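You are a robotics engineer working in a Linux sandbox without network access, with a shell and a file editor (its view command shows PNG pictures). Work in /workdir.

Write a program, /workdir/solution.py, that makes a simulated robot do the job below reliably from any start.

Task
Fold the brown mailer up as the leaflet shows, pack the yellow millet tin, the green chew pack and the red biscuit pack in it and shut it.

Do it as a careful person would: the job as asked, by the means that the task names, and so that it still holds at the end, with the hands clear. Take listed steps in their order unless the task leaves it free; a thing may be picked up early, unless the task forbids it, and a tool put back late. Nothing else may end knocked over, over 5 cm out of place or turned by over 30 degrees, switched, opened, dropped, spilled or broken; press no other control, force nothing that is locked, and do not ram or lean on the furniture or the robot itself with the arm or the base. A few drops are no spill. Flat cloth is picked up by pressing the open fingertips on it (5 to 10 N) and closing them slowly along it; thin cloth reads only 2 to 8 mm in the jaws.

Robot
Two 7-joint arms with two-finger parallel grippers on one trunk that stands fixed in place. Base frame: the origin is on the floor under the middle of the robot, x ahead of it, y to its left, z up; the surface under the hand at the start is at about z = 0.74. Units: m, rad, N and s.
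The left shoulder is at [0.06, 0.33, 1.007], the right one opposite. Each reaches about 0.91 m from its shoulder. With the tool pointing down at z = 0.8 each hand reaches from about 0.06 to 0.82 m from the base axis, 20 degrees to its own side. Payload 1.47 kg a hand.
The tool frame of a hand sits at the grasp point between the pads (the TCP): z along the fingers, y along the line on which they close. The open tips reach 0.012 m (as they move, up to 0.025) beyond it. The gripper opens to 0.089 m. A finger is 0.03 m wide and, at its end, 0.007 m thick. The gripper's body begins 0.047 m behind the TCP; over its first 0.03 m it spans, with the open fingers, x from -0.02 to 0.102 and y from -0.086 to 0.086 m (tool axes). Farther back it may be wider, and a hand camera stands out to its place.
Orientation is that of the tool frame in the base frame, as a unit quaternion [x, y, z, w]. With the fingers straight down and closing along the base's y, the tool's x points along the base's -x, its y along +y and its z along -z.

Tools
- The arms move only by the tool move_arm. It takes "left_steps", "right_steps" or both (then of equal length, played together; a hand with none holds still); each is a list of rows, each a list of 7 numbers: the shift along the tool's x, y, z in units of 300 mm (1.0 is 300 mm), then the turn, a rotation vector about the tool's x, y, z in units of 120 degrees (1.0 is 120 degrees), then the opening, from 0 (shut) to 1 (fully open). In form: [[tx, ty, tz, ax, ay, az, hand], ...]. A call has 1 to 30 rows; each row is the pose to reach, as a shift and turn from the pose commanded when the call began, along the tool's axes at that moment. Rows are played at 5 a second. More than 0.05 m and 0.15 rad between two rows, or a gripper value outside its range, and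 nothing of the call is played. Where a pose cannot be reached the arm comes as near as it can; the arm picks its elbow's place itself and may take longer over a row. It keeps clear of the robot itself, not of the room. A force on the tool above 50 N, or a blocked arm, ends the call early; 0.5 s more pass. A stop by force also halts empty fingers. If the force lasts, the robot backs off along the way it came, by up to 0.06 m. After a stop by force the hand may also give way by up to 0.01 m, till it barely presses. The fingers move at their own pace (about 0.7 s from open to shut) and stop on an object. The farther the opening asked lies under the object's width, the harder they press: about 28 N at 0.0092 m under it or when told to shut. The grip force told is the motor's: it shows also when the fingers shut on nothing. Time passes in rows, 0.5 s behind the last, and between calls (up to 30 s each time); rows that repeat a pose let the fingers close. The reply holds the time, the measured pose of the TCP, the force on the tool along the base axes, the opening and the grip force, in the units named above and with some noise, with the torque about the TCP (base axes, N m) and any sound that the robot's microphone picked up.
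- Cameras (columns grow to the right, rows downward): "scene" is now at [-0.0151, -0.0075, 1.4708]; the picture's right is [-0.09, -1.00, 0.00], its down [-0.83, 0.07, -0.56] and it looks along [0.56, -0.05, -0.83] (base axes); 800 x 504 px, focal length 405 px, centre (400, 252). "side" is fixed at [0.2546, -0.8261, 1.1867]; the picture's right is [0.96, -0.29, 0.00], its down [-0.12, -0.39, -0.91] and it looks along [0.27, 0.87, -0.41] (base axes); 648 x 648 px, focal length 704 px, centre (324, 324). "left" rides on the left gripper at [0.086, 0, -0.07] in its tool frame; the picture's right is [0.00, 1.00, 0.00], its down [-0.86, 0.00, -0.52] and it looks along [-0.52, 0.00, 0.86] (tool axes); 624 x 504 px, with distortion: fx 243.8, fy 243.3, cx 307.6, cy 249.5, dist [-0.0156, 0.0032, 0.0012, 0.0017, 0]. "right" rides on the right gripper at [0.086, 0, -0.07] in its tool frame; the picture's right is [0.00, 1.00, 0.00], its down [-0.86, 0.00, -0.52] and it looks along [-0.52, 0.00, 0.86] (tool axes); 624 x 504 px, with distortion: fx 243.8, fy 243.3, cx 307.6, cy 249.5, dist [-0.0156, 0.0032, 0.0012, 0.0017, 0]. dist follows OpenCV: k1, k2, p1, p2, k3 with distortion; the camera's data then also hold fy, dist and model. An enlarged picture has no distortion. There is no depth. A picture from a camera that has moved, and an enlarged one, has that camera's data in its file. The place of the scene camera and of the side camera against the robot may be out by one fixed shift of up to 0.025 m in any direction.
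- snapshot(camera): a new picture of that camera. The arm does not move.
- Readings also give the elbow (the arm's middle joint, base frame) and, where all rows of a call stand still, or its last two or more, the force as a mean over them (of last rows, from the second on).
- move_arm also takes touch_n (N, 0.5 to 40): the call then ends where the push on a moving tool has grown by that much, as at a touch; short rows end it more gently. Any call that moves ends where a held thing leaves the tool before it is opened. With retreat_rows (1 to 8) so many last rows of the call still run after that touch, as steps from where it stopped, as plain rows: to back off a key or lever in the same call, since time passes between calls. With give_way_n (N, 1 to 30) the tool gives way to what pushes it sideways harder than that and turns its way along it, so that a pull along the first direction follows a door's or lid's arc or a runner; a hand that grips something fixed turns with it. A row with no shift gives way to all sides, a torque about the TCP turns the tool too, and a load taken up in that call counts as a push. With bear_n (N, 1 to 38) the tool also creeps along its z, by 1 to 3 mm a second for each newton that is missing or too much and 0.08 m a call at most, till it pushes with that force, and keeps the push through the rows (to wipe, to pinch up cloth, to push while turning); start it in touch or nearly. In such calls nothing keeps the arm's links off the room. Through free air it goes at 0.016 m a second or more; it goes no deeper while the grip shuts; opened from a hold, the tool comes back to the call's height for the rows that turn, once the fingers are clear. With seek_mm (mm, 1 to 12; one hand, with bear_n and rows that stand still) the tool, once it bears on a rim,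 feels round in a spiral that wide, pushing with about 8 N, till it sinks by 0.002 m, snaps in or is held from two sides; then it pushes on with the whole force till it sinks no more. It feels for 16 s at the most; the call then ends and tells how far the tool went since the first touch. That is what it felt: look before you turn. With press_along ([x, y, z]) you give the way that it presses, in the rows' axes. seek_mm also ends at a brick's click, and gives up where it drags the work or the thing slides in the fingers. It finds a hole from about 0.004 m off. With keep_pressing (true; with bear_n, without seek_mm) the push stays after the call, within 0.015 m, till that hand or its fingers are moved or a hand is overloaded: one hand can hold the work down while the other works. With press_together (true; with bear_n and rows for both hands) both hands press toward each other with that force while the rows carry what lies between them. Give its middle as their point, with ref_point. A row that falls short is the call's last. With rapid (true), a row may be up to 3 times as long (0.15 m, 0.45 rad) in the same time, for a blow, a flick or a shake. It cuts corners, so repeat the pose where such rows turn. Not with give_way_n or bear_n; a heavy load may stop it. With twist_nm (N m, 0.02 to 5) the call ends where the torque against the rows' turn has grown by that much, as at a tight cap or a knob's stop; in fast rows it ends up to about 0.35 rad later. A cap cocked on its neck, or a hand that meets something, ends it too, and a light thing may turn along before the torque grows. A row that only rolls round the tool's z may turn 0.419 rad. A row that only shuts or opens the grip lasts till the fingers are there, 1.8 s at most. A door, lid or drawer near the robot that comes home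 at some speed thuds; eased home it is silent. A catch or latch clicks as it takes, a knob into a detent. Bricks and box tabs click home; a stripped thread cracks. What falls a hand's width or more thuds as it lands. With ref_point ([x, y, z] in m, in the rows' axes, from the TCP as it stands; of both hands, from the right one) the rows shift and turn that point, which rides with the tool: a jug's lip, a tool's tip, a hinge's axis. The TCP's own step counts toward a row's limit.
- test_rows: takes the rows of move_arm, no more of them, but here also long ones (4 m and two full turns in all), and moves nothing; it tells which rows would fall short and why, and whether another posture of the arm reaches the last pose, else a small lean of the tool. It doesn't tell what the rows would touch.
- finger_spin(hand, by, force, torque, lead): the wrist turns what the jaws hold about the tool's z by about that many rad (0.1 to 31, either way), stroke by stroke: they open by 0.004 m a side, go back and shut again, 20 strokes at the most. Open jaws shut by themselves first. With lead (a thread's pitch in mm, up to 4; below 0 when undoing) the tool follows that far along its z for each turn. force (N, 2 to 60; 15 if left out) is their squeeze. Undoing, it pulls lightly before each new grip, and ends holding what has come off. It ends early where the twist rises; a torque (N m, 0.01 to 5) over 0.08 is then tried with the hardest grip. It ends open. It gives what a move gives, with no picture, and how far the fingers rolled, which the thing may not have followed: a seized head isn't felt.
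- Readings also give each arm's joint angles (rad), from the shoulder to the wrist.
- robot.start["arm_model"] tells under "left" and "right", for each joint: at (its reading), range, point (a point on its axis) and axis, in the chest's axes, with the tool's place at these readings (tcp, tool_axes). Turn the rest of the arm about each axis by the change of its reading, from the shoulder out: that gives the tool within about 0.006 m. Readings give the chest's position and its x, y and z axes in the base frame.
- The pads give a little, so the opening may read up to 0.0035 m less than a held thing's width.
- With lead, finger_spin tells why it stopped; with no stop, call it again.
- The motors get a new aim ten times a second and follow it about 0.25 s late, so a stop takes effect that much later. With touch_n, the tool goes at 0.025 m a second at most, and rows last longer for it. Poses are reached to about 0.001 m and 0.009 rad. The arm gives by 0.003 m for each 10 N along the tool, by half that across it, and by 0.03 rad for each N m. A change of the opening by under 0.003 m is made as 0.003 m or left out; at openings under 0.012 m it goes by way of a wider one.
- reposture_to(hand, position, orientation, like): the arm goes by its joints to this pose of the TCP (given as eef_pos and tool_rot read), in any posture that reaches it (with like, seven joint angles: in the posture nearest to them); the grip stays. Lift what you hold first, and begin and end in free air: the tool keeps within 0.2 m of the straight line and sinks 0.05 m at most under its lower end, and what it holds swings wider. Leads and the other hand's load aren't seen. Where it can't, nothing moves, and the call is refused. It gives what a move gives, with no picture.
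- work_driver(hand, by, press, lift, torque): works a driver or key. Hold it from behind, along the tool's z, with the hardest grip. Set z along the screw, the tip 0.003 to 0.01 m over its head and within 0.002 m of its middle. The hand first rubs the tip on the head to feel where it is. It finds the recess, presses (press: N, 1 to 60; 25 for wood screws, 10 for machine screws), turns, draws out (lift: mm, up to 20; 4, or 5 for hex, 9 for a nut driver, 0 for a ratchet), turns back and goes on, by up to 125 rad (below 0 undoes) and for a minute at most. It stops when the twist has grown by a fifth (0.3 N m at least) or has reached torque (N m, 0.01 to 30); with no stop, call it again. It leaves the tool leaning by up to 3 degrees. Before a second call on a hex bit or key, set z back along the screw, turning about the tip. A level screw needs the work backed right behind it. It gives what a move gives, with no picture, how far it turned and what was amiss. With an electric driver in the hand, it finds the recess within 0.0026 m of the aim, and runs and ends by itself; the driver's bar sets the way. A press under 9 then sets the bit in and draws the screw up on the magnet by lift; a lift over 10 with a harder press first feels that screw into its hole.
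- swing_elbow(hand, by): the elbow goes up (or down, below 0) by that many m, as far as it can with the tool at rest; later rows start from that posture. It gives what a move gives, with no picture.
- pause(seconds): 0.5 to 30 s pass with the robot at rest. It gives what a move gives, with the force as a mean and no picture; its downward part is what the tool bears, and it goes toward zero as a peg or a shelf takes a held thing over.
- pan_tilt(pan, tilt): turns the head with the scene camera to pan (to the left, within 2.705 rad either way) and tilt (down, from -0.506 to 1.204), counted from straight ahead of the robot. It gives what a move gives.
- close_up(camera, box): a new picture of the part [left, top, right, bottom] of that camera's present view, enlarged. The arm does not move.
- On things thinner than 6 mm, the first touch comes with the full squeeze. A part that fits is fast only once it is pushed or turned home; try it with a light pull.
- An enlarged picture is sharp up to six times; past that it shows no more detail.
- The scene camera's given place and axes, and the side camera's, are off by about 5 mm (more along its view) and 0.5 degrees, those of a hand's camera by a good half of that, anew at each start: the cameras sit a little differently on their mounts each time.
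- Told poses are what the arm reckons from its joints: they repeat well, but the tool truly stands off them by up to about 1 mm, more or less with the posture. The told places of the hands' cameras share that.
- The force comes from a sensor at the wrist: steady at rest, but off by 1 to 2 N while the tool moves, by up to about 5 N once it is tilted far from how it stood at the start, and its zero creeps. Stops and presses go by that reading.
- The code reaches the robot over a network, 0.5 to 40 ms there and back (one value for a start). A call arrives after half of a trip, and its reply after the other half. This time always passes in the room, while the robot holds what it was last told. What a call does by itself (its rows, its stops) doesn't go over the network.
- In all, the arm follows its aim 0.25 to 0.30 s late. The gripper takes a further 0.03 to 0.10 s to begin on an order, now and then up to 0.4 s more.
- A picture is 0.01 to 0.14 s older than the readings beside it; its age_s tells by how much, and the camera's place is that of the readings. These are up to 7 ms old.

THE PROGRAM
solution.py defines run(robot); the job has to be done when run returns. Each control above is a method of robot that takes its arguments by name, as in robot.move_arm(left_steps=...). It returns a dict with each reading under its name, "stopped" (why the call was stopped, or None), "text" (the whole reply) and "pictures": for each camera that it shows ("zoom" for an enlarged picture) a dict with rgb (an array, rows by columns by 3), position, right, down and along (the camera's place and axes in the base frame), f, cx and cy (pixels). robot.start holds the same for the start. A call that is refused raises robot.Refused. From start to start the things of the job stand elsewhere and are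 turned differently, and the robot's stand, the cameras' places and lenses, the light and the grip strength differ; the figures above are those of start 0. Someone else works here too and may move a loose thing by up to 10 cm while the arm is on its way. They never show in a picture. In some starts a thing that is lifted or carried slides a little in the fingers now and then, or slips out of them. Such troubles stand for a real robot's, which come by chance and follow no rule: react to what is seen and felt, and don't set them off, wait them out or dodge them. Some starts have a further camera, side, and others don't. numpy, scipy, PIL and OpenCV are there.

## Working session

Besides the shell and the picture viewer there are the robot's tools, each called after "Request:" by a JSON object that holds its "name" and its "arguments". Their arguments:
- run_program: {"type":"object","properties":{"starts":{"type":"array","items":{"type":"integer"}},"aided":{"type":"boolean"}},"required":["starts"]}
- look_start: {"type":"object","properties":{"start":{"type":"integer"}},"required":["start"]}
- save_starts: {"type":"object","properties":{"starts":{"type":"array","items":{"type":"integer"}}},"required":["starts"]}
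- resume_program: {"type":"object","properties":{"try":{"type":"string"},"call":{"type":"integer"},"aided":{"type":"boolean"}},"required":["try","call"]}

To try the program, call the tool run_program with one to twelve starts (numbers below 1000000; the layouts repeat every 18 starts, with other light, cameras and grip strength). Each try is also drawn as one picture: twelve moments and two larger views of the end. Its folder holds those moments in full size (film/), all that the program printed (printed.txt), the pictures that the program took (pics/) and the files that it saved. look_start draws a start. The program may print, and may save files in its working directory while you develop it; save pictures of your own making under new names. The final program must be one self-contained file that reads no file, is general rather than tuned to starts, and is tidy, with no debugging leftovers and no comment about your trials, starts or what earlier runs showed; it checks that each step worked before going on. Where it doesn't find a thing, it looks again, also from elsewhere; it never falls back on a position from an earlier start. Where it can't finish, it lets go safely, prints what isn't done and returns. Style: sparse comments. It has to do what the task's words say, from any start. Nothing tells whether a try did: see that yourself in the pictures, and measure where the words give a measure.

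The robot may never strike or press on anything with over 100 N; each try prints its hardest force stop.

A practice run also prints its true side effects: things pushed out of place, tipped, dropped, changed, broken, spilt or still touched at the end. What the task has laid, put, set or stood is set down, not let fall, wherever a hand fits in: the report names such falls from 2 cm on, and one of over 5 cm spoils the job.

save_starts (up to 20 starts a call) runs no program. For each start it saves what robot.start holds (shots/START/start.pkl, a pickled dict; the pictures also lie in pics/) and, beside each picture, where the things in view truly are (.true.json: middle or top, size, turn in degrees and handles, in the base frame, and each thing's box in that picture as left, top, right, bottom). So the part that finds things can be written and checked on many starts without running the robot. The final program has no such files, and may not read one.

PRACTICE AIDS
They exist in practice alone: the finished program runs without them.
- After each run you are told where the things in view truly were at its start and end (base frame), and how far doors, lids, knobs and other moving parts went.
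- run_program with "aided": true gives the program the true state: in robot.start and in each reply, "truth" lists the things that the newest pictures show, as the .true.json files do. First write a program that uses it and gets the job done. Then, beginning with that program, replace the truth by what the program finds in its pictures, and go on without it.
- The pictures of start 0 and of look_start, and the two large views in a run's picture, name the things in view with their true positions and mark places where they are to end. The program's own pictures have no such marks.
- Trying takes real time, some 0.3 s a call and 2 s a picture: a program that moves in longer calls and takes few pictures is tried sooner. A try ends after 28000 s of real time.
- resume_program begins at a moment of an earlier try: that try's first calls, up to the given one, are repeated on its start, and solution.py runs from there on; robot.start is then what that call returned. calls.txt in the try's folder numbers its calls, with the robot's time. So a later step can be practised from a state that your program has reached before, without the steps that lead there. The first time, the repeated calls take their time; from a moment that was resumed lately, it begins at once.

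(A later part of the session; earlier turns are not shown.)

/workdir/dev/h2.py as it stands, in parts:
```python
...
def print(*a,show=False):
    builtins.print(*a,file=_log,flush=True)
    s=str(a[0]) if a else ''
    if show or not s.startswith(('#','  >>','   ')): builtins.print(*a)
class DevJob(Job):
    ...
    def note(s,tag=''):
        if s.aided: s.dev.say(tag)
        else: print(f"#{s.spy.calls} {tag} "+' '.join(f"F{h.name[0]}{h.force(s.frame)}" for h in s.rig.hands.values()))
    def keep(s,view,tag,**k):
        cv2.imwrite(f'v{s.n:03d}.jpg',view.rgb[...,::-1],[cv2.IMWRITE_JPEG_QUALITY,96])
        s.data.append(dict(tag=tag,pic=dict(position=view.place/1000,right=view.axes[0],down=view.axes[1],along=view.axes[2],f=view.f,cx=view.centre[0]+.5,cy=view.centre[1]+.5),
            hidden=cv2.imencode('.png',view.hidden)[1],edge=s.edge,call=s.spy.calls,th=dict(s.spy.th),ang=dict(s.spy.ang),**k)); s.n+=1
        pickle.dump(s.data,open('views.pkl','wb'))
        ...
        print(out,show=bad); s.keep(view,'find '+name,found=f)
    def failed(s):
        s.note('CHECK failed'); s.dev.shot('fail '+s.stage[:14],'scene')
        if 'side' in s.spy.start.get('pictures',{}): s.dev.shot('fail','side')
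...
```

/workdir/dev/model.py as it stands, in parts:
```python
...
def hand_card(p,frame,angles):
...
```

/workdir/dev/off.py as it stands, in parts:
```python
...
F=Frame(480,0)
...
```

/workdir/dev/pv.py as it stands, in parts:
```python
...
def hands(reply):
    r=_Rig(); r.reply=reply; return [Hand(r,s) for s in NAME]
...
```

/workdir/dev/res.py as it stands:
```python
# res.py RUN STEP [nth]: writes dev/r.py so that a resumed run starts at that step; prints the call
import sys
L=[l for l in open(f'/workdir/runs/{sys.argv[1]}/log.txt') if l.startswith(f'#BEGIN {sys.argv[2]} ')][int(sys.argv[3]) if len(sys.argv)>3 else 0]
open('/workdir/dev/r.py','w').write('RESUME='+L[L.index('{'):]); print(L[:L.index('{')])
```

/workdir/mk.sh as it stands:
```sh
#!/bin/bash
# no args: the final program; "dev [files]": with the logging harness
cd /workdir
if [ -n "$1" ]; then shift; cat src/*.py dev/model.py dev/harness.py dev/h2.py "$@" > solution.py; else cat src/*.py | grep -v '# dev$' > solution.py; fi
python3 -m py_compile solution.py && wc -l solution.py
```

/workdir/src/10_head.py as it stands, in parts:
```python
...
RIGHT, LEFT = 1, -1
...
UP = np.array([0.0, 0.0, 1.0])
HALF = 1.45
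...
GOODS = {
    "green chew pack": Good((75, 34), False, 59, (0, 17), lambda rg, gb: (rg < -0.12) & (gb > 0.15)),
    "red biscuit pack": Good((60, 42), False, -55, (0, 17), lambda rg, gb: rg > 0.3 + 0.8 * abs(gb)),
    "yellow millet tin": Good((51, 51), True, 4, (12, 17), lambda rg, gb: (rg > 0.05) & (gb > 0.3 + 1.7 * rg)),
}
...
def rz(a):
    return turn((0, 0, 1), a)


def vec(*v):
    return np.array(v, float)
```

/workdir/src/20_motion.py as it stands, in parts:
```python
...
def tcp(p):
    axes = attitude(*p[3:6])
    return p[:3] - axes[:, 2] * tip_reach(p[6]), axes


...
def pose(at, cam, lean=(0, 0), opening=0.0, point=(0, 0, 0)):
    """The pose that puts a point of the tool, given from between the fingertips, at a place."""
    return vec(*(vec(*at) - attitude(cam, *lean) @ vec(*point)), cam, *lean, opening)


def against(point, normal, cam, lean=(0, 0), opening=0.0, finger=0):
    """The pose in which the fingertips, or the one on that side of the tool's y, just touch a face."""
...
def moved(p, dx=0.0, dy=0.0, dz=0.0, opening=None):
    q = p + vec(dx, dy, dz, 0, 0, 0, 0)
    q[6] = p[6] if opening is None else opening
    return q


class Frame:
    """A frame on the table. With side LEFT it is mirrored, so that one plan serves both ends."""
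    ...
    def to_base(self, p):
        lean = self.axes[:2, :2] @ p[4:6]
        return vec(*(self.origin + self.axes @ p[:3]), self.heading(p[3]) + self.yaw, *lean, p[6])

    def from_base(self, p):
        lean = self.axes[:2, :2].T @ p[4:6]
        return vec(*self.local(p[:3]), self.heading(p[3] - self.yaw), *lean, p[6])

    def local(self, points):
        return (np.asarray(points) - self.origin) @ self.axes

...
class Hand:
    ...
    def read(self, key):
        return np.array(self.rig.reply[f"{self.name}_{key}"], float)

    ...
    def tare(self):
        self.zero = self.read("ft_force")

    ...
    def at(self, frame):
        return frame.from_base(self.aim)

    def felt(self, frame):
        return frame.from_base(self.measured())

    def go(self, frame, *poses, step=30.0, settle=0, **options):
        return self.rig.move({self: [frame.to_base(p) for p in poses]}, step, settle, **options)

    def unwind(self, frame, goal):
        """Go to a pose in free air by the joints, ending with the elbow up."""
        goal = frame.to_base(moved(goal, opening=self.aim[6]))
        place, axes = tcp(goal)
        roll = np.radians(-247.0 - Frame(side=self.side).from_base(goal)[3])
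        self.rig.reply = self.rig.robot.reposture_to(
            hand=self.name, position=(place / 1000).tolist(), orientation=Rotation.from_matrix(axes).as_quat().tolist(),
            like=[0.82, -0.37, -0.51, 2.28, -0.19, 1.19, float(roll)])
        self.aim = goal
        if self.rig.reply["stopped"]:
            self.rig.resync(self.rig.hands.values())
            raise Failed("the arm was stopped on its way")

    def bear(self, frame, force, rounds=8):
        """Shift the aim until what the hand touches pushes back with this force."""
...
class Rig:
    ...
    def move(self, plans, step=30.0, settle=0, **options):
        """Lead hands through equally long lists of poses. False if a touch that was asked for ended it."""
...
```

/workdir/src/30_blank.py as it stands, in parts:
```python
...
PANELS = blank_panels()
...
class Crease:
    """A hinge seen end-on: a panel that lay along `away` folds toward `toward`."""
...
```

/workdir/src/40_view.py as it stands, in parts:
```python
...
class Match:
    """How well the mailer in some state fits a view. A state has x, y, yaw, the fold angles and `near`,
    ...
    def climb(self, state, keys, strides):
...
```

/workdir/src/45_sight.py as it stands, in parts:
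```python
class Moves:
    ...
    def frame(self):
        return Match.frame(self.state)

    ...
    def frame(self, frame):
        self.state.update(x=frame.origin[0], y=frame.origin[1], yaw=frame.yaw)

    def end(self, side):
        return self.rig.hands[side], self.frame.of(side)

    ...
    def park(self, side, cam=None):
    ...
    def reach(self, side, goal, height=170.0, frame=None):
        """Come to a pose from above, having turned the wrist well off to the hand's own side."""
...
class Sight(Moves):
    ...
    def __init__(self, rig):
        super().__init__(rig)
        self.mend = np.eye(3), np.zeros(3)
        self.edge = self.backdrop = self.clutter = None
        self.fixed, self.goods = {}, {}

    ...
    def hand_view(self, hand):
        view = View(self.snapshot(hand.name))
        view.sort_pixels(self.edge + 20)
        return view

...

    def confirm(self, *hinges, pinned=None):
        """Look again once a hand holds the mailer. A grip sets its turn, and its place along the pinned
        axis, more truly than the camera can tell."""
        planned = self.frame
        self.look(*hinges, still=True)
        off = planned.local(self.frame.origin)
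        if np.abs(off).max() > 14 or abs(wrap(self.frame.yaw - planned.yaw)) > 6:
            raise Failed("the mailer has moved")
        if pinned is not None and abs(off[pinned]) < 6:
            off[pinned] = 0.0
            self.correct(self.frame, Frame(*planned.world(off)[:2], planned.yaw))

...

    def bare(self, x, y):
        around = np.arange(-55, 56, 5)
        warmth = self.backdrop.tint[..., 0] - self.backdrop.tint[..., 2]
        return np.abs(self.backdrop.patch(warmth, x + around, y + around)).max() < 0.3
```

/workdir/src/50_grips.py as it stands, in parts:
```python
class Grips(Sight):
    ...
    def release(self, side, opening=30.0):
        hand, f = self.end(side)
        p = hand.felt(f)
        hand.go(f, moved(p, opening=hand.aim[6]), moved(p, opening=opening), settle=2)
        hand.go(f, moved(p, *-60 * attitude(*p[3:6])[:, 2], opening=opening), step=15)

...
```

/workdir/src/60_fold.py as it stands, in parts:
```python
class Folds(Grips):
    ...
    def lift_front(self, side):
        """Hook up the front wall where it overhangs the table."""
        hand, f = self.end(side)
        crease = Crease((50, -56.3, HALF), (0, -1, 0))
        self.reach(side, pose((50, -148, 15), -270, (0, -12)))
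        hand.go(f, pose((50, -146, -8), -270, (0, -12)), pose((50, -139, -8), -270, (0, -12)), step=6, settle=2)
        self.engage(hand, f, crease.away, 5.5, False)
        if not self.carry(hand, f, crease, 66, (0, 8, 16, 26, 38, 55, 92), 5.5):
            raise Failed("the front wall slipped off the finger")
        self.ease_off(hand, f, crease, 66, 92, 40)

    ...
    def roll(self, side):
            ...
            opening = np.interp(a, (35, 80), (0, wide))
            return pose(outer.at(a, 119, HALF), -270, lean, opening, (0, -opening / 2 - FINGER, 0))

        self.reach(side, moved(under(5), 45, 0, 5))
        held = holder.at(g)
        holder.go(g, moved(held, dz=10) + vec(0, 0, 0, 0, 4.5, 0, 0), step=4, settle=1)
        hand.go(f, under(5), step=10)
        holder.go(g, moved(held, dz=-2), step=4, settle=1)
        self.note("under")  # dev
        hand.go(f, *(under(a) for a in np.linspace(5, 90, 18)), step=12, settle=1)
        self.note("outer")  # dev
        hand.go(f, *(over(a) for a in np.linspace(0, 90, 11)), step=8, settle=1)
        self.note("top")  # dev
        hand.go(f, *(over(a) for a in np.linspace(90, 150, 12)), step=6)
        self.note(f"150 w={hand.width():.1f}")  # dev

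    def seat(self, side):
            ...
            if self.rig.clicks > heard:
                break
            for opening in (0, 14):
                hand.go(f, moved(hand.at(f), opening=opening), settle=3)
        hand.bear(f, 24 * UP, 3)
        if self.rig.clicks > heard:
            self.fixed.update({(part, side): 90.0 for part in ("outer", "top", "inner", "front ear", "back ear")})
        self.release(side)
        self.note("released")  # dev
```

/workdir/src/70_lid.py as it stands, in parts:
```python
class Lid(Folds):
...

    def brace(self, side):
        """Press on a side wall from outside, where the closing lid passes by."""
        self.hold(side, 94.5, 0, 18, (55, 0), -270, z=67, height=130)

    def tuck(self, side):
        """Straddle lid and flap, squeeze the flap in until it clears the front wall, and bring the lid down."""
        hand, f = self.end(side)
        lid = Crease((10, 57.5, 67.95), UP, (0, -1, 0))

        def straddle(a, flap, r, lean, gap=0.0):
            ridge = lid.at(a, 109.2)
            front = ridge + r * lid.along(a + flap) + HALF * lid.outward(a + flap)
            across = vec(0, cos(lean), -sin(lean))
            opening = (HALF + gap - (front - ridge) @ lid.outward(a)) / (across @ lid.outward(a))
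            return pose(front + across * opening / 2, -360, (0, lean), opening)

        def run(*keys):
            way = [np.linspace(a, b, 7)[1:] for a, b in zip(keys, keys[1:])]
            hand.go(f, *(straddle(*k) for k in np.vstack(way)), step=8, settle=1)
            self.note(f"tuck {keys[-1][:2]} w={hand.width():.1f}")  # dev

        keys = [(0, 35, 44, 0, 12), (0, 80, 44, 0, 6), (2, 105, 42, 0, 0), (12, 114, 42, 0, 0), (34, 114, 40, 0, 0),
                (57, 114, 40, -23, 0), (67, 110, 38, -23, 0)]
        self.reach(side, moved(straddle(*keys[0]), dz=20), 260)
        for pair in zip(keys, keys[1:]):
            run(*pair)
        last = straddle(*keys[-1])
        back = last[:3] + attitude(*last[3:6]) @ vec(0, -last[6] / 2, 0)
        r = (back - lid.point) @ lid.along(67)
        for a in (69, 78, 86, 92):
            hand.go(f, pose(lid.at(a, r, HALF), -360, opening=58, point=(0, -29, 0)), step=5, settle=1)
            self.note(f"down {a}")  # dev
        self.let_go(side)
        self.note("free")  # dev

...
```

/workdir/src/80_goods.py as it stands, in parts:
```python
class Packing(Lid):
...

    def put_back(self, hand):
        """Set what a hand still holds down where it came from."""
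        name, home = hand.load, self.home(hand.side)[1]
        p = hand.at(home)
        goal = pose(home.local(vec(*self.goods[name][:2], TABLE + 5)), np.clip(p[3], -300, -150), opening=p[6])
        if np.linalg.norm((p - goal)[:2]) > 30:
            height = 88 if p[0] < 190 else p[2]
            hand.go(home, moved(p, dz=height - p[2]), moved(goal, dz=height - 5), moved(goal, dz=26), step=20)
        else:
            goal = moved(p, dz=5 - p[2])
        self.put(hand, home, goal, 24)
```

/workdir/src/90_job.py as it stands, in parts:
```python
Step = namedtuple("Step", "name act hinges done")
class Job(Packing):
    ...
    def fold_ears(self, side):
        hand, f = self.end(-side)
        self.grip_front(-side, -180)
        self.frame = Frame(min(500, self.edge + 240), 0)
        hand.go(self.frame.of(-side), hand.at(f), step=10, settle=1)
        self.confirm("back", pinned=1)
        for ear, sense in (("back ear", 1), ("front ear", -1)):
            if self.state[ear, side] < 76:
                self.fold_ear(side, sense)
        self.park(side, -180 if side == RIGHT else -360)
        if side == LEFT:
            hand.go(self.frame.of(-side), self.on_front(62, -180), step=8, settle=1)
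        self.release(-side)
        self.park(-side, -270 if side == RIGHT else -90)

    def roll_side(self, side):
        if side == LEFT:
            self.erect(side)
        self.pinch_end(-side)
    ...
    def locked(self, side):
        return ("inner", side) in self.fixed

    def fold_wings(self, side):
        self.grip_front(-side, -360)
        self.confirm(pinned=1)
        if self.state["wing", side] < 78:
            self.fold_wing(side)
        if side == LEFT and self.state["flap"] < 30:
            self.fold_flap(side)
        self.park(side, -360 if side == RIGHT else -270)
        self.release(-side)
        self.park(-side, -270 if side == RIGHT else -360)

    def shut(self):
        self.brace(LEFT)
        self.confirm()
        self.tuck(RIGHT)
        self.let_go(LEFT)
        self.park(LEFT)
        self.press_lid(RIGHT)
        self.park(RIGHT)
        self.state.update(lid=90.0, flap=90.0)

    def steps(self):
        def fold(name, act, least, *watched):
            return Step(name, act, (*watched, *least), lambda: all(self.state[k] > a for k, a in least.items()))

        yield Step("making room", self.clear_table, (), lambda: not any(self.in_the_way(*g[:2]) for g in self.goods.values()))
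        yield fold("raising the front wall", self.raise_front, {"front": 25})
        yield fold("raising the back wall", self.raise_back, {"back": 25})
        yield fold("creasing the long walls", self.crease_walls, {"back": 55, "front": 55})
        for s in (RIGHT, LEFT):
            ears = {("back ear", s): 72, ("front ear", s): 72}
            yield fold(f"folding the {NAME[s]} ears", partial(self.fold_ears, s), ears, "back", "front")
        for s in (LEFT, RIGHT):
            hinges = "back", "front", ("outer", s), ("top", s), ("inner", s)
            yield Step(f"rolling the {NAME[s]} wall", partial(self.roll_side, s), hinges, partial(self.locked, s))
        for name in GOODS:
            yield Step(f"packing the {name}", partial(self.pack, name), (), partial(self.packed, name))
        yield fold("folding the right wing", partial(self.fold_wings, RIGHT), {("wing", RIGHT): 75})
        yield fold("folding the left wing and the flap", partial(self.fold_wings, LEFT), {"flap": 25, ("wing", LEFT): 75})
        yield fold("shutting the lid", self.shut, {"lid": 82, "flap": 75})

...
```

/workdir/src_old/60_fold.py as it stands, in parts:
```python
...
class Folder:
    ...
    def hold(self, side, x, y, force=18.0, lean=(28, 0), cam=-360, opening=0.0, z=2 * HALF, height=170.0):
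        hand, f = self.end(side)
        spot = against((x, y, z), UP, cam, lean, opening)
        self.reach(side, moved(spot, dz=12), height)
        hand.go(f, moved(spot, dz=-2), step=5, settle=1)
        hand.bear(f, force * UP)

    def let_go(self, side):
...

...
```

```bash
cd /workdir; cat dev/model.py | head -70; cat dev/d2.py; cat dev/off.py | head -30; ls pics | head -30
```

```text
import numpy as np
from scipy.spatial.transform import Rotation as _R
_AM={'left':{'at':[0.75032,-0.27838,-0.09966,2.03418,-0.02793,1.38492,-2.48133],'point':[[0.06,0.33,0.0],[0.06,0.33,0.0],[0.0011,0.3849,0.2817],[0.0414,0.3545,0.2961],[0.32,0.1411,0.3088],[0.32,0.1411,0.3088],[0.38,0.0946,0.2118]],'axis':[[0.0,0.0,-1.0],[0.6819,0.7314,0.0],[0.201,-0.1874,-0.9615],[0.6086,0.793,-0.0273],[-0.7765,0.6023,0.1851],[0.6129,0.7901,0.0002],[0.0002,-0.0003,1.0]],'tcp':[0.38,0.0946,0.062]},
'right':{'at':[1.32296,-0.70337,-0.73688,2.12564,-0.44942,1.57603,-2.42653],'point':[[0.06,-0.33,0.0],[0.06,-0.33,0.0],[0.0135,-0.5137,0.2234],[0.055,-0.4936,0.2486],[0.3354,-0.2947,0.3202],[0.3354,-0.2947,0.3202],[0.3928,-0.2449,0.2232]],'axis':[[0.0,0.0,1.0],[-0.9695,0.2452,0.0],[-0.1586,-0.6271,0.7626],[-0.5923,0.6784,0.4347],[0.755,0.6557,0.0054],[-0.6557,0.755,0.0003],[-0.0001,0.0003,-1.0]],'tcp':[0.3927,-0.2448,0.0735]}}
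def fk(h,q):
    m=_AM[h]; R=np.eye(3); t=np.zeros(3); P=[]; A=[]
    for i in range(7):
        p=np.array(m['point'][i])*1000+[0,0,1007]; a=np.array(m['axis'][i]); a=a/np.linalg.norm(a)
        P.append(R@p+t); A.append(R@a)
        Ri=_R.from_rotvec(a*(q[i]-m['at'][i])).as_matrix(); t=t+R@(p-Ri@p); R=R@Ri
    return np.array(P),np.array(A),R@(np.array(m['tcp'])*1000+[0,0,1007])+t,R@np.diag([-1.,1,-1])
def capsules(h,q):
    P,A,_,R=fk(h,q); f=A[4]*np.sign(A[4]@(P[4]-P[3])); w=P[6]-R[:,2]*97
    return [(P[3],P[4]-f*170,55),(P[4]-f*170,P[4],50),(P[4]-A[5]*35,P[4]+A[5]*35,48),(P[4],w,42),(w,P[6],42),(P[1],P[2],65)]
def _box(x0,x1,y0,y1,z0,z1,x2=None,d=4.):
    n=lambda a,b:np.linspace(a,b,max(2,int(abs(b-a)/d)+2))
    X,Y,Z=np.meshgrid(n(x0,x1),n(y0,y1),n(z0,z1),indexing='ij'); m=np.ones(X.shape,bool); m[1:-1,1:-1,1:-1]=False
    if x2: X=X*(x2+(1-x2)*(Z-z0)/(z1-z0))
    return np.stack([X[m],Y[m],Z[m]],1)
def _bar(a,b,r,hx):
    a,b=np.array(a,float),np.array(b,float); L=np.linalg.norm(b-a); u=(b-a)/L; v=np.array([-u[1],u[0]])
    B=_box(-hx,hx,-r,r,-r*0.7,L+r*0.7); yz=a+B[:,1:2]*v+B[:,2:3]*u
    return np.c_[B[:,0],yz]
_cache={}
def hand_cloud(o):
    k=int(round(o))
    if k not in _cache:
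        w=k/2; t=np.sqrt(55**2-(w-9)**2)-29.9; parts={}
        tips=[];fing=[]
        for s in (1,-1):
            tips.append(_box(-15,15,w,w+6,t-40,t,d=3)*[1,s,1]); tips.append(_box(-8,8,w+6,w+13,t-40,t-10,d=3)*[1,s,1])
            ko=np.array([w+26,t-61]); d=ko-[35,-91]; d/=np.linalg.norm(d); el=np.array([35,-91])+d*46+np.array([d[1],-d[0]])*20
            fing+= [b*[1,s,1] for b in (_bar((w+11,t-46),ko,6,8),_bar((w+11,t-46),(20,-76),6,14),_bar(ko,el,6,6),_bar(el,(35,-91),6,6))]
        parts['tip']=np.vstack(tips); parts['link']=np.vstack(fing)
        parts['body']=np.vstack([_box(-25,25,-52,52,-150,-47,38/25,6),_box(-57,-34,-18,18,-121,-83,d=6)])
        parts['cam']=np.vstack([_box(76,106,-13,13,-100,-64,d=6),np.linspace((35,0,-128),(85,0,-92),12)])
        a=np.linspace(0,6.28,30); parts['wrist']=np.array([(39*np.cos(b),39*np.sin(b),z) for b in a for z in np.arange(-250,-145,10)])
        _cache[k]=parts
    return _cache[k]
from scipy.spatial import cKDTree
def cloud(p):
    c,R=tcp(p); return {k:v@R.T+c for k,v in hand_cloud(max(p[6],0)).items()}
def hand_hand(p,q):
    A,B=cloud(p),cloud(q); T=cKDTree(np.vstack(list(B.values())))
    return min((T.query(v)[0].min(),k) for k,v in A.items())
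def _seg(P,a,b):
    t=np.clip((P-a)@(b-a)/max((b-a)@(b-a),1e-9),0,1); return np.linalg.norm(P-a-t[:,None]*(b-a),axis=1)
def arm_arm(qs,ps):
    C={h:capsules(h,qs[h]) for h in qs}; best=1e9; low=1e9
    for h,o in (('left','right'),('right','left')):
        H=np.vstack(list(cloud(ps[o]).values()))
        for a,b,r in C[h]:
            best=min(best,_seg(H,a,b).min()-r); low=min(low,min(a[2],b[2])-r-740)
            for c,d,s in C[o]: best=min(best,_seg(np.linspace(c,d,12),a,b).min()-r-s)
    return best,low
def hand_card(p,frame,angles):
    out={}; C={k:frame.of(RIGHT).local(v) for k,v in cloud(p).items()}
    for name,(R,t) in placements(angles).items():
        poly=np.array(PANELS[name][3],float); a=poly; b=np.roll(poly,-1,0)
        for k,v in C.items():
            L=(v-t)@R; near=np.abs(L[:,2]-HALF)<30
            if not near.any(): continue
            L=L[near]; e=b-a; D=L[:,None,:2]-a; u=np.clip((D*e).sum(2)/(e*e).sum(1),0,1); d=np.linalg.norm(D-u[...,None]*e,axis=2).min(1)
            cr=((a[:,1]>L[:,None,1])!=(b[:,1]>L[:,None,1]))&(L[:,None,0]<a[:,0]+(L[:,None,1]-a[:,1])*e[:,0]/np.where(e[:,1]==0,1e-9,e[:,1]))
            d[cr.sum(1)%2==1]=0
            m=np.hypot(d,np.maximum(np.abs(L[:,2]-HALF)-HALF,0)).min()
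            if m<20: out[(k,name)]=round(float(m),1)
    return out
def run(robot):
    j=make(robot); j.spy.snapshot(camera='scene'); rig=j.rig; H=rig.hands; out=builtins.print
    def press(pair,force,lean=(15,0)):
        t=j.spy.frame(); r,l=t.world([(*p,0) for p in pair])[:,:2]
        F={h:Frame(*(r+l)/2,np.degrees(np.arctan2(*(r-l)[::-1])),s) for s,h in H.items()}
        spot=against((np.linalg.norm(r-l)/2,0,2.9),UP,-270,lean)
        for h in F:
            if h.aim[2]>TABLE+60: j.park(h.side,-270)
        rig.move({h:[f.to_base(moved(spot,dz=dz)) for dz in (40,12)] for h,f in F.items()},settle=2)
        for h in F: h.tare()
        rig.move({h:[f.to_base(moved(spot,dz=-0.4*force))] for h,f in F.items()},step=5,settle=1)
        for h,f in F.items(): h.bear(f,force*UP,3)
        return t
    def lift(): rig.move({h:[moved(h.aim,dz=6),moved(h.aim,dz=30)] for h in H.values()},step=15)
    def say(tag,t0):
        t=j.spy.frame(); B=Frame(0,0,0)
        out(tag,'moved',(t.origin-t0.origin)[:2],f"{t.yaw-t0.yaw:.1f}",*[f"{h.name[0]}{h.force(B)} dz{(h.measured()-h.aim)[2]:.1f}" for h in H.values()],(rig.reply['stopped'] or '')[:28])
    P=((135,0),(-135,0))
    t0=press(P,7)
    for i in range(6):
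        rig.move({h:[moved(h.aim,dy=-6)] for h in H.values()},settle=1); say('step',t0)
    lift()
    sgn=1
    for pair,force,step,touch in ((P,7,2,15),(P,7,2,15),(P,7,5,30),(P,7,5,30),(P,3,5,15),(P,3,5,15),(((85,0),(-85,0)),7,5,15),(((85,0),(-85,0)),7,5,15),(P,14,5,15),(P,14,5,15)):
        t0=press(pair,force,(15,0) if pair is P else (22,0)); a=H[RIGHT].aim
        rig.move({h:[moved(h.aim,dy=sgn*50)] for h in H.values()},step=step,settle=1,touch_n=touch)
        say(f'x{pair[0][0]} N{force} step{step} touch{touch} went {(H[RIGHT].aim-a)[1]:.0f}',t0); sgn=-sgn; lift()
import numpy as np
for f in ('src/10_head.py','src/20_motion.py','src/30_blank.py','dev/model.py'): exec(open('/workdir/'+f).read())
LO=np.array([-3.054,-2.025,-3.054,-0.052,-3.054,-1.658,-3.054]); HI=np.array([3.054,2.059,3.054,3.159,3.054,3.107,3.054])
def ik(p,q0,h='right',nom=None,it=60):
    c,R=tcp(p); q=np.array(q0,float)
    for k in range(it):
        P,A,t,Q=fk(h,q); e=np.r_[c-t,200*Rotation.from_matrix(R@Q.T).as_rotvec()]
        J=np.vstack([np.cross(A,t-P).T,200*A.T]); Ji=J.T@np.linalg.inv(J@J.T+30*np.eye(6))
        d=Ji@e
        if nom is not None and k<it-10: d+=(np.eye(7)-Ji@J)@((nom-q)*[1,1,1,0,1,0,0])*0.3
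        q=np.clip(q+d*min(1,0.3/max(np.abs(d).max(),1e-9)),LO,HI)
        if nom is None and np.abs(e).max()<0.05: break
    return q,np.abs(e).max()
NOM=np.array([0.8,-0.3,-0.5,1.8,-0.3,1.7,0])
def track(poses,x0,y0=0,nom=NOM):
    f=Frame(x0,y0); p0=f.to_base(pose((240,-20,230),poses[0][3])); q=NOM.copy(); q[6]=np.radians(-poses[0][3]-230)
    q,e=ik(p0,q,nom=NOM); out=[]
    for p in poses:
        p=f.to_base(p)
        for k in range(1,7): q,e=ik(p0+(p-p0)*k/6,q,nom=nom,it=20)
        p0=p; out.append((q.copy(),e))
    return out
def show(tag,poses,xs=(385,510)):
    for x0 in xs:
        o=track(poses,x0); m=min((np.minimum(q-LO,HI-q).min(),int(np.minimum(q-LO,HI-q).argmin())+1) for q,e in o)
        low=min(min(min(a[2],b[2])-r-740 for a,b,r in capsules('right',q)) for q,e in o)
        print(f'{tag:14s} x0={x0} err={max(e for q,e in o):.1f} margin={m[0]:.2f}(j{m[1]}) low={low:.0f} q={np.round(o[-1][0],2)} elbow={fk("right",o[-1][0])[0][3].round()}')

F=Frame(480,0)
def clear(p,ang,skip=(),side=RIGHT):
a.png
m.png
m2.png
rect.png
scenes.png
sheet0.png
sheet1.png
sil.png
tops.png
```

```bash
cd /workdir; cat > /tmp/t.py <<'E'
exec(open('/workdir/dev/off.py').read())
ang={k:90.0 for k in PANELS}; ang.update(floor=0,lid=0,flap=0); ang['wing',1]=ang['wing',-1]=0
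for x in (55,62,68,73):
  for tilt in (0,-10,-18,-24):
    p=against((x,0,19.9),UP,-90,(tilt,-3))
    c=hand_card(F.to_base(p),F,ang)
    print(x,tilt,{f'{k[0]}-{k[1]}':v for k,v in c.items() if v<7})
for y in (-30,-20,20,30):
  for ly in (-3,-12,8):
    p=against((0,y,19.9),UP,-90,(0,ly))
    c=hand_card(F.to_base(p),F,ang)
    print('y',y,ly,{f'{k[0]}-{k[1]}':v for k,v in c.items() if v<9})
for z in (170,200,230):
  for y in (30,50,66):
    c=hand_card(F.to_base(pose((0,y,z),-90,opening=88)),F,ang); print(z,y,c)
E
python3 /tmp/t.py
```

```text
55 0 {'body-lid': 3.5}
55 -10 {'body-lid': 3.4}
55 -18 {'body-lid': 3.3}
55 -24 {'body-lid': 3.2}
62 0 {'body-lid': 3.5, "link-('top', 1)": 5.3, "link-('inner', 1)": 5.4}
62 -10 {'body-lid': 3.4}
62 -18 {'body-lid': 3.3}
62 -24 {'body-lid': 3.2}
68 0 {'body-lid': 3.5, "body-('wing', 1)": 3.8, "link-('outer', 1)": 5.7, "link-('top', 1)": 1.1, "link-('inner', 1)": 1.9}
68 -10 {'body-lid': 3.4}
68 -18 {'body-lid': 3.3}
68 -24 {'body-lid': 3.2}
73 0 {'body-lid': 3.5, "link-('front ear', 1)": 5.2, "body-('wing', 1)": 3.5, "link-('outer', 1)": 2.2, "link-('top', 1)": 0.0, "tip-('inner', 1)": 4.2, "link-('inner', 1)": 0.0}
73 -10 {'body-lid': 3.4, "link-('top', 1)": 6.7, "tip-('inner', 1)": 6.1, "link-('inner', 1)": 6.3}
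73 -18 {'body-lid': 3.3}
73 -24 {'body-lid': 3.2}
y -30 -3 {'tip-front': 7.8, 'link-front': 8.4}
y -30 -12 {'tip-front': 1.9, 'link-front': 1.1}
y -30 8 {'body-lid': 8.2}
y -20 -3 {}
y -20 -12 {}
y -20 8 {'body-lid': 0.0, 'wrist-flap': 5.5}
y 20 -3 {'body-lid': 0.1, 'body-flap': 6.0, 'wrist-flap': 5.3}
y 20 -12 {'body-lid': 1.4}
y 20 8 {'link-lid': 6.3, 'body-lid': 0.0, 'body-flap': 0.0, 'wrist-flap': 0.0}
y 30 -3 {'body-lid': 0.0, 'body-flap': 0.0, 'wrist-flap': 0.0}
y 30 -12 {'body-lid': 0.0, 'body-flap': 0.1}
y 30 8 {'tip-back': 4.4, 'link-back': 4.2, 'link-lid': 0.0, 'body-lid': 0.0, 'body-flap': 0.0, 'wrist-flap': 0.0}
170 30 {('tip', 'lid'): 9.9, ('tip', 'flap'): 9.9, ('link', 'flap'): 10.9, ('body', 'flap'): 0.0}
170 50 {('tip', 'lid'): 0.0, ('tip', 'flap'): 0.0, ('link', 'flap'): 0.0, ('body', 'flap'): 0.6}
170 66 {('tip', 'lid'): 0.0, ('tip', 'flap'): 0.0, ('link', 'flap'): 0.0, ('body', 'flap'): 0.0}
200 30 {('tip', 'flap'): 9.9, ('link', 'flap'): 11.0}
200 50 {('tip', 'flap'): 0.0, ('link', 'flap'): 1.6}
200 66 {('tip', 'flap'): 0.0, ('link', 'flap'): 1.7}
230 30 {('tip', 'flap'): 9.9}
230 50 {('tip', 'flap'): 0.0}
230 66 {('tip', 'flap'): 0.0}
```

View /workdir/start0/pics/000_scene.png

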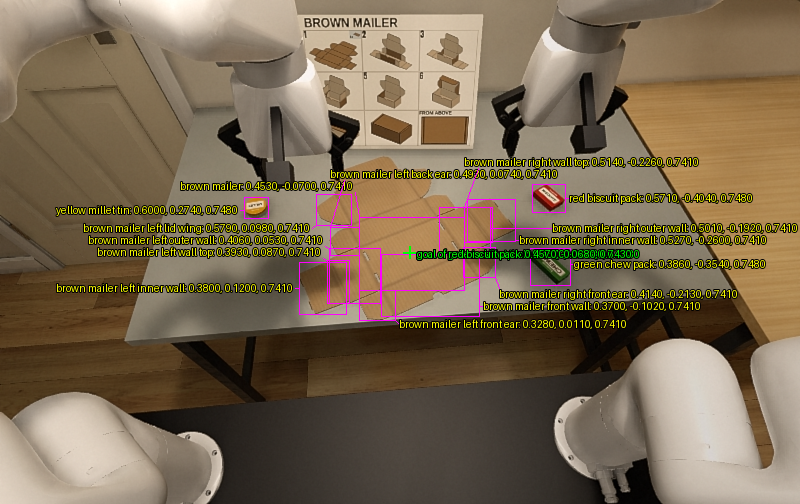

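```bash
cd /workdir; ls runs/001* runs/001*/pics runs/002*/ | head -40; ls runs/056_start181 | grep -v '^v0'; cat runs/056_start181/*.txt | grep -i -E 'side eff|true|mailer' | head -5 | cut -c1-300
```

```text
runs/002_start0/:
calls.txt
film
film.png
pics
printed.txt
solution.py
calls.txt
film
film.png
log.txt
pics
printed.txt
solution.py
views.pkl
The mailer is folded, packed and shut.
0@20 1@62 2@115 3@155 4@184 5@206 6@229 7@263 8@289 9@310 10@333 11@354 12@374 13@399 The mailer is folded, packed and shut.ls: cannot access 'runs/001*': No such file or directory
ls: cannot access 'runs/001*/pics': No such file or directory
```

```bash
cd /workdir; python3 - <<'E'
import re
def sub(f,a,b):
    s=open('src/'+f).read(); assert s.count(a)==1,(f,a,s.count(a)); open('src/'+f,'w').write(s.replace(a,b))

sub('20_motion.py','''        goal = frame.to_base(moved(goal, opening=self.aim[6]))
        place, axes = tcp(goal)
        roll = np.radians(-247.0 - Frame(side=self.side).from_base(goal)[3])
        self.rig.reply = self.rig.robot.reposture_to(
            hand=self.name, position=(place / 1000).tolist(), orientation=Rotation.from_matrix(axes).as_quat().tolist(),
            like=[0.82, -0.37, -0.51, 2.28, -0.19, 1.19, float(roll)])
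        self.aim = goal
''','''        goal = frame.to_base(moved(goal, opening=self.aim[6]))
        place, axes = tcp(goal)
        roll = np.radians(-247.0 - Frame(side=self.side).from_base(goal)[3])
        try:
            self.rig.reply = self.rig.robot.reposture_to(
                hand=self.name, position=(place / 1000).tolist(), orientation=Rotation.from_matrix(axes).as_quat().tolist(),
                like=[0.82, -0.37, -0.51, 2.28, -0.19, 1.19, float(roll)])
        except self.rig.robot.Refused:
            self.rig.move({self: [goal]})
        self.aim = goal
''')
sub('45_sight.py','def confirm(self, *hinges, pinned=None):','def confirm(self, *hinges, pinned=None, within=14):')
sub('45_sight.py','np.abs(off).max() > 14 or','np.abs(off).max() > within or')
sub('45_sight.py','''    def bare(self, x, y):''','''    def contents(self, hand):
        """The goods that a hand sees in the box, with their places in the mailer's frame."""
        view = self.hand_view(hand)
        box = Match.frame(Match(view, self.state).climb(self.state, Match.PLACE, (4, 2, 1, 0.5)))
        self.note(f"box off {self.frame.local(box.origin)} {box.yaw - self.frame.yaw:.1f}")  # dev
        spots = {name: view.spot(good, self.edge, 2 * HALF) for name, good in GOODS.items()}
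        spots = {name: (*box.local(vec(*s[:2], 0))[:2], s[2] - box.yaw) for name, s in spots.items() if s}
        self.inside(spots, view)  # dev
        return {name: s for name, s in spots.items() if abs(s[0]) < 90 and abs(s[1]) < 55}

    def bare(self, x, y):''')
sub('60_fold.py','''        self.note("under")  # dev
''','''        self.note("under")  # dev
        self.confirm(pinned=0, within=6)
''')
sub('60_fold.py','''        self.note("released")  # dev
''','''        self.note("released")  # dev

    def tamp(self, side):
        """The wall that was rolled first can go fully home only once the long walls are upright."""
        self.hold(side, 94.5, -8, 25, (0, 0), -90, z=69, height=0)
        self.note("tamped")  # dev
        self.let_go(side)
''')
sub('70_lid.py','''    def brace(self, side):
        """Press on a side wall from outside, where the closing lid passes by."""
        self.hold(side, 94.5, 0, 18, (55, 0), -270, z=67, height=130)

''','')
sub('70_lid.py','''        hand, f = self.end(side)
        lid = Crease((10, 57.5''','''        lid = Crease((10, 57.5''')
sub('70_lid.py','''        self.reach(side, moved(straddle(*keys[0]), dz=20), 260)
''','''        self.reach(side, moved(straddle(*keys[0]), dz=20), 260)
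        self.confirm()
        hand, f = self.end(side)
''')
sub('80_goods.py','''    def put_back(self, hand):''','''    def crowding(self, room):
        """The places of the goods that are nearer than this to a side wall or the front wall, and their ways out."""
        for name, (x, y, yaw) in self.packing.items():
            half = vec(*GOODS[name].size) / 2
            wide, deep = half if GOODS[name].round else np.abs(rz(yaw)[:2, :2]) @ half
            side, front = 90.2 - abs(x) - wide, 54.8 + y - deep
            if min(side, front) < room:
                yield x, y, -np.sign(x) * max(0, 14 - side), max(0, 14 - front)

    def nudge(self, x, y, dx, dy):
        """Slide one of the goods under the shut fingertips."""
        hand, f = self.end(RIGHT)
        y = np.clip(y, -28, 10 - dy)
        spot = against((x, y, 20), UP, -90, (-18 * np.clip(x / 60, -1, 1), -3 - 0.45 * max(y + dy, 0)))
        hand.go(f, moved(spot, dz=70), moved(spot, dz=45), settle=2)
        hand.tare()
        if not hand.go(f, moved(spot, dz=-8), step=3, touch_n=3):
            hand.bear(f, 4 * UP, 3)
            self.note(f"nudge {x:.0f} {y:.0f} by {dx:.0f} {dy:.0f} z={hand.felt(f)[2]:.1f}")  # dev
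            hand.go(f, moved(hand.at(f), dx, dy), step=3, settle=1, touch_n=15)
            self.note("nudged")  # dev
        hand.go(f, moved(hand.at(f), dz=70))

    def clear_walls(self):
        """The wings and the flap come down along the walls, so nothing may lie close to them."""
        for _ in range(6):
            self.reach(RIGHT, pose((0, 0, 190), -90, (0, -3)), 190)
            self.packing = self.contents(self.rig.hands[RIGHT])
            way = next(self.crowding(8), None)
            if way is None:
                break
            self.nudge(*way)
        self.park(RIGHT, -270)

    def put_back(self, hand):''')
sub('45_sight.py','self.fixed, self.goods = {}, {}','self.fixed, self.goods, self.packing = {}, {}, {}')
sub('90_job.py','''        self.release(-side)
        self.park(-side, -270)
        if self.locked(LEFT) and self.locked(RIGHT):
            self.fixed.update(front=89.5, back=89.5)
''','''        self.release(-side)
        if self.locked(side) and self.locked(-side):
            self.fixed.update(front=89.5, back=89.5)
            self.tamp(-side)
        self.park(-side, -270)
''')
sub('90_job.py','''        self.brace(LEFT)
        self.confirm()
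        self.tuck(RIGHT)
        self.let_go(LEFT)
        self.park(LEFT)
''','''        self.tuck(RIGHT)
''')
sub('90_job.py','''        yield fold("folding the right wing"''','''        yield Step("moving the goods off the walls", self.clear_walls, (), lambda: not any(self.crowding(5)))
        yield fold("folding the right wing"''')
sub('90_job.py','''        self.park(side, -360 if side == RIGHT else -270)
        self.release(-side)
        self.park(-side, -270 if side == RIGHT else -360)''','''        self.park(side, -360 if side == RIGHT else -270)
        self.release(-side)
        self.park(-side, -270 if side == RIGHT else -360)''')
s=open('dev/h2.py').read()
s=s.replace('''    def failed(s):''','''    def inside(s,spots,view):
        out=f"#{s.spy.calls} inside v{s.n}"; bad=len(spots)<3
        for n,p in spots.items():
            out+=f" {n[:3]}{vec(*p)}"
            if s.aided: e=vec(*p[:2])-s.spy.frame().local(1000*np.array(s.spy.th[n]['centre']))[:2]; out+=f"e{e}"; bad|=np.abs(e).max()>4
        print(out,show=bad); s.keep(view,'inside',found=spots)
    def failed(s):''')
open('dev/h2.py','w').write(s)
E
python3 dev/res.py 056_start185 10; python3 - <<'E'
s=open('/workdir/dev/r.py').read(); print(s[:200])
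E
./mk.sh dev dev/r.py
```

```text
#BEGIN 10 328 packing the yellow millet tin 
RESUME={'first': 10, 'edge': 400.0, 'mend': ([[0.9999619230641712, -0.008726535498374433, 0.0], [0.00872653549837443, 0.9999619230641712, 0.0], [0.0, 0.0, 1.0]], [-0.938966577849385, 6.012562361202641
1636 solution.py
```

Request:
{"name": "resume_program", "arguments": {"try": "056_start185", "call": 328, "aided": true}}

```text
start 185: the program ran to its end; ended at 819 s after 101 calls; force stops 0; side effects: none; picture: runs/057_start185/film.png
truly, at the start (base frame, m): brown mailer middle [0.557, -0.012, 0.741], turned -50.0 degrees; yellow millet tin middle [0.484, 0.37, 0.748], turned 56.0 degrees; brown mailer inside top [0.56, -0.009, 0.743], turned -50.0 degrees; green chew pack middle [0.596, -0.335, 0.748], turned 160.0 degrees; red biscuit pack middle [0.744, -0.271, 0.748], turned 94.0 degrees; brown mailer left wall top middle [0.449, 0.116, 0.741], turned to -0.0 degrees (shut 90.0, open 0.0); brown mailer left outer wall middle [0.472, 0.089, 0.741], turned to -0.0 degrees (shut 90.0, open 0.0); brown mailer left inner wall middle [0.426, 0.144, 0.741], turned to 0.0 degrees (shut 90.0, open 0.0); brown mailer left front ear middle [0.412, 0.023, 0.741], turned to -0.0 degrees (shut 90.0, open 0.0); brown mailer left back ear middle [0.547, 0.137, 0.741], turned to 0.0 degrees (shut 90.0, open 0.0); brown mailer right front ear middle [0.567, -0.161, 0.741], turned to -0.0 degrees (shut 90.0, open 0.0); brown mailer right inner wall middle [0.688, -0.168, 0.741], turned to 0.0 degrees (shut 90.0, open 0.0); brown mailer right wall top middle [0.665, -0.14, 0.741], turned to 0.0 degrees (shut 90.0, open 0.0); brown mailer front wall middle [0.489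, -0.07, 0.741], turned to 0.0 degrees (shut 90.0, open 0.0); brown mailer right outer wall middle [0.642, -0.112, 0.741], turned to -0.0 degrees (shut 90.0, open 0.0); brown mailer back wall middle [0.626, 0.046, 0.741], turned to -0.0 degrees (shut 90.0, open 0.0)
truly, at the end (base frame, m): brown mailer middle [0.513, 0.0, 0.741], turned -90.0 degrees; yellow millet tin middle [0.514, -0.002, 0.751], turned -128.0 degrees; brown mailer inside top [0.517, 0.0, 0.743], turned -90.0 degrees; green chew pack middle [0.517, -0.064, 0.751], turned 1.0 degrees; red biscuit pack middle [0.518, 0.058, 0.751], turned -179.0 degrees; brown mailer right wall top middle [0.514, -0.096, 0.808], turned to 90.1 degrees (shut 90.0, open 0.0); brown mailer left wall top middle [0.513, 0.095, 0.808], turned to 87.5 degrees (shut 90.0, open 0.0); brown mailer right front ear middle [0.482, -0.096, 0.773], turned to 89.5 degrees (shut 90.0, open 0.0); brown mailer left front ear middle [0.481, 0.094, 0.773], turned to 89.5 degrees (shut 90.0, open 0.0); brown mailer right outer wall middle [0.514, -0.099, 0.775], turned to 89.6 degrees (shut 90.0, open 0.0); brown mailer left outer wall middle [0.512, 0.098, 0.775], turned to 89.6 degrees (shut 90.0, open 0.0); brown mailer right lid wing middle [0.514, -0.087, 0.783], turned to 90.4 degrees (shut 90.0, open 0.0); brown mailer left lid wing middle [0.513, 0.087, 0.783], turned to 90.0 degrees (shut 90.0, open 0.0); brown mailer right inner wall middle [0.514, -0.092, 0.775], turned to 89.3 degrees (shut 90.0, open 0.0); brown mailer left inner wall middle [0.513, 0.091, 0.775], turned to 91.8 degrees (shut 90.0, open 0.0); brown mailer right back ear middle [0.545, -0.095, 0.773], turned to 89.5 degrees (shut 90.0, open 0.0)
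truly, parts that move: brown mailer left wall top turns from 90 (shut) to 0 (open) degrees: -0 at the start, -0.5 to 93.3 on the way, 87.5 at the end; brown mailer left outer wall turns from 90 (shut) to 0 (open) degrees: -0 at the start, -0 to 90.4 on the way, 89.6 at the end; brown mailer left inner wall turns from 90 (shut) to 0 (open) degrees: 0 at the start, 0 to 109.8 on the way, 91.8 at the end; brown mailer left front ear turns from 90 (shut) to 0 (open) degrees: -0 at the start, -2.4 to 167.4 on the way, 89.5 at the end; brown mailer left back ear turns from 90 (shut) to 0 (open) degrees: 0 at the start, -15.5 to 159.8 on the way, 89.5 at the end; brown mailer right front ear turns from 90 (shut) to 0 (open) degrees: -0 at the start, -2.4 to 167.7 on the way, 89.5 at the end; brown mailer right inner wall turns from 90 (shut) to 0 (open) degrees: 0 at the start, -0.1 to 108.6 on the way, 89.3 at the end; brown mailer right wall top turns from 90 (shut) to 0 (open) degrees: 0 at the start, 0 to 99.4 on the way, 90.1 at the end
10@1 11@24 12@39 13@57 14@82 The mailer is folded, packed and shut.
END 101  [array([63.7,  3.5, 11. ]), array([-58.3,   5.5,  11. ]), array([ 1.7,  1. , 11. ])]
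```

```bash
cd /workdir; awk '/#BEGIN 11/{p=1} /#BEGIN 12/{p=0} /#BEGIN 14/{p=1} p' runs/057_start185/log.txt | cut -c1-210 | grep -v BEGIN; ls runs/057_start185/; grep -h inside runs/057_start185/log.txt | head -1
```

```text
#28 box off [ 3. -3.  0.] 0.4 d[ 1.8 -2.8]/0.3 
#28 inside v6 gre[61.7  2.7 90.7]e[-1.   0.4] red[-69.    4.4  90.3]e[-1.7  1.1] yel[ 1.6 -0.2 89.5]e[-0.1 -0. ]
  >>#30 stopped in row 18 (right hand): the force on the tool changed by as much as was asked; the commanded pose now lies on the row's line, as far along as the tool got
#32 nudge -69 4 by 14 0 z=22.3 d[ 1.8 -2.6]/0.2  Fr[ 0.6 -0.9  4. ] !q7r-2.9 !r:body-lid3
#33 nudged d[ 2.1 -2.6]/0.2  Fr[-1.6  1.   2.9] !q7r-2.9 !r:body-lid2
#36 box off [ 3. -3.  0.] 0.0 d[ 2.1 -2.6]/0.2 
#36 inside v7 gre[61.9  2.6 90.1]e[-0.5  0.4] red[-56.2   4.   90.1]e[0.3 0.1] yel[ 1.2 -0.3 89.9]e[-0.2  0.1]
#39 look v8 0.92 at 506,2,-90 err[-1.7  2.7]/0.1  | 
#39 CHECK d[ 1.7 -2.7]/-0.1 Ltop=88 Rtop=90 LfE=90 Louter=90 Linner=92 LbE=90 front=89 back=89 RfE=90 Rinner=89 Router=90 RbE=90
#84 look v13 0.96 at 508,2,-90 err[-1.8 -0.1]/1.2  | 
#85 tuck (0, 80) w=51.4 d[1.9 0. ]/-1.0 flap=74 lid=4 Fr[-0.1 -0.9  1.9]
#86 tuck (2, 105) w=42.9 d[1.9 0. ]/-1.0 flap=101 Fr[ 0.2 -1.   3.7]
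#87 tuck (12, 114) w=42.5 d[1.9 0. ]/-1.0 flap=111 lid=12 back=91 Fr[-0.1 -0.6  3.9]
#88 tuck (34, 114) w=47.7 d[1.9 0. ]/-1.0 flap=114 lid=27 Fr[ 1.1 -0.   6.5] Fl[ 0.4 -0.8  0.1]
#89 tuck (57, 114) w=47.4 d[1.9 0.6]/-0.5 flap=116 lid=52 Fr[-1.3 -0.2  3.3]
#90 tuck (67, 110) w=50.7 d[1.7 6.4]/-0.1 flap=105 lid=65 Fr[-1.2 -1.5  4.4]
#91 down 69 d[2.  5.1]/0.0  Fr[ 0.7 -0.   3.2]
#92 down 78 d[2.  5.1]/0.0 flap=101 lid=75 Fr[ 0.7 -0.2  3. ]
#93 down 86 d[2.  5.1]/0.0 flap=96 lid=83 Fr[ 0.6 -0.4  2.5]
#94 down 92 d[2.  5.1]/0.0 flap=90 lid=89 Fr[ 0.6 -0.7  2.9]
#95 free d[2.  5.1]/0.0 
#97 press z=68.5 d[1.9 5.1]/0.0 
#101 look v14 0.99 at 512,2,-88 err[-1.9 -1. ]/1.2  | lid=93 flap=87
The mailer is folded, packed and shut.
#101 CHECK end d[1.9 1. ]/-1.2 Lwing=90 Rwing=90 Ltop=88 Rtop=90 LfE=90 Louter=90 Linner=92 flap=90 LbE=90 lid=89 front=89 back=91 RfE=90 Rinner=89 Router=90 RbE=90
END 101  [array([63.7,  3.5, 11. ]), array([-58.3,   5.5,  11. ]), array([ 1.7,  1. , 11. ])]
calls.txt
film
film.png
log.txt
pics
printed.txt
solution.py
v000.jpg
v001.jpg
v002.jpg
v003.jpg
v004.jpg
v005.jpg
v006.jpg
v007.jpg
v008.jpg
v009.jpg
v010.jpg
v011.jpg
v012.jpg
v013.jpg
v014.jpg
views.pkl
#28 inside v6 gre[61.7  2.7 90.7]e[-1.   0.4] red[-69.    4.4  90.3]e[-1.7  1.1] yel[ 1.6 -0.2 89.5]e[-0.1 -0. ]
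```

```bash
cd /workdir; python3 - <<'E'
def sub(f,a,b):
    s=open('src/'+f).read(); assert s.count(a)==1,(f,a,s.count(a)); open('src/'+f,'w').write(s.replace(a,b))
sub('80_goods.py','UP, -90, (-18 * np.clip(x / 60, -1, 1), -3 - 0.45 * max(y + dy, 0)))','UP, -100, (-18 * np.clip(x / 60, -1, 1), -5 - 0.45 * max(y + dy, 0)))')
E
./mk.sh dev
```

```text
1635 solution.py
```

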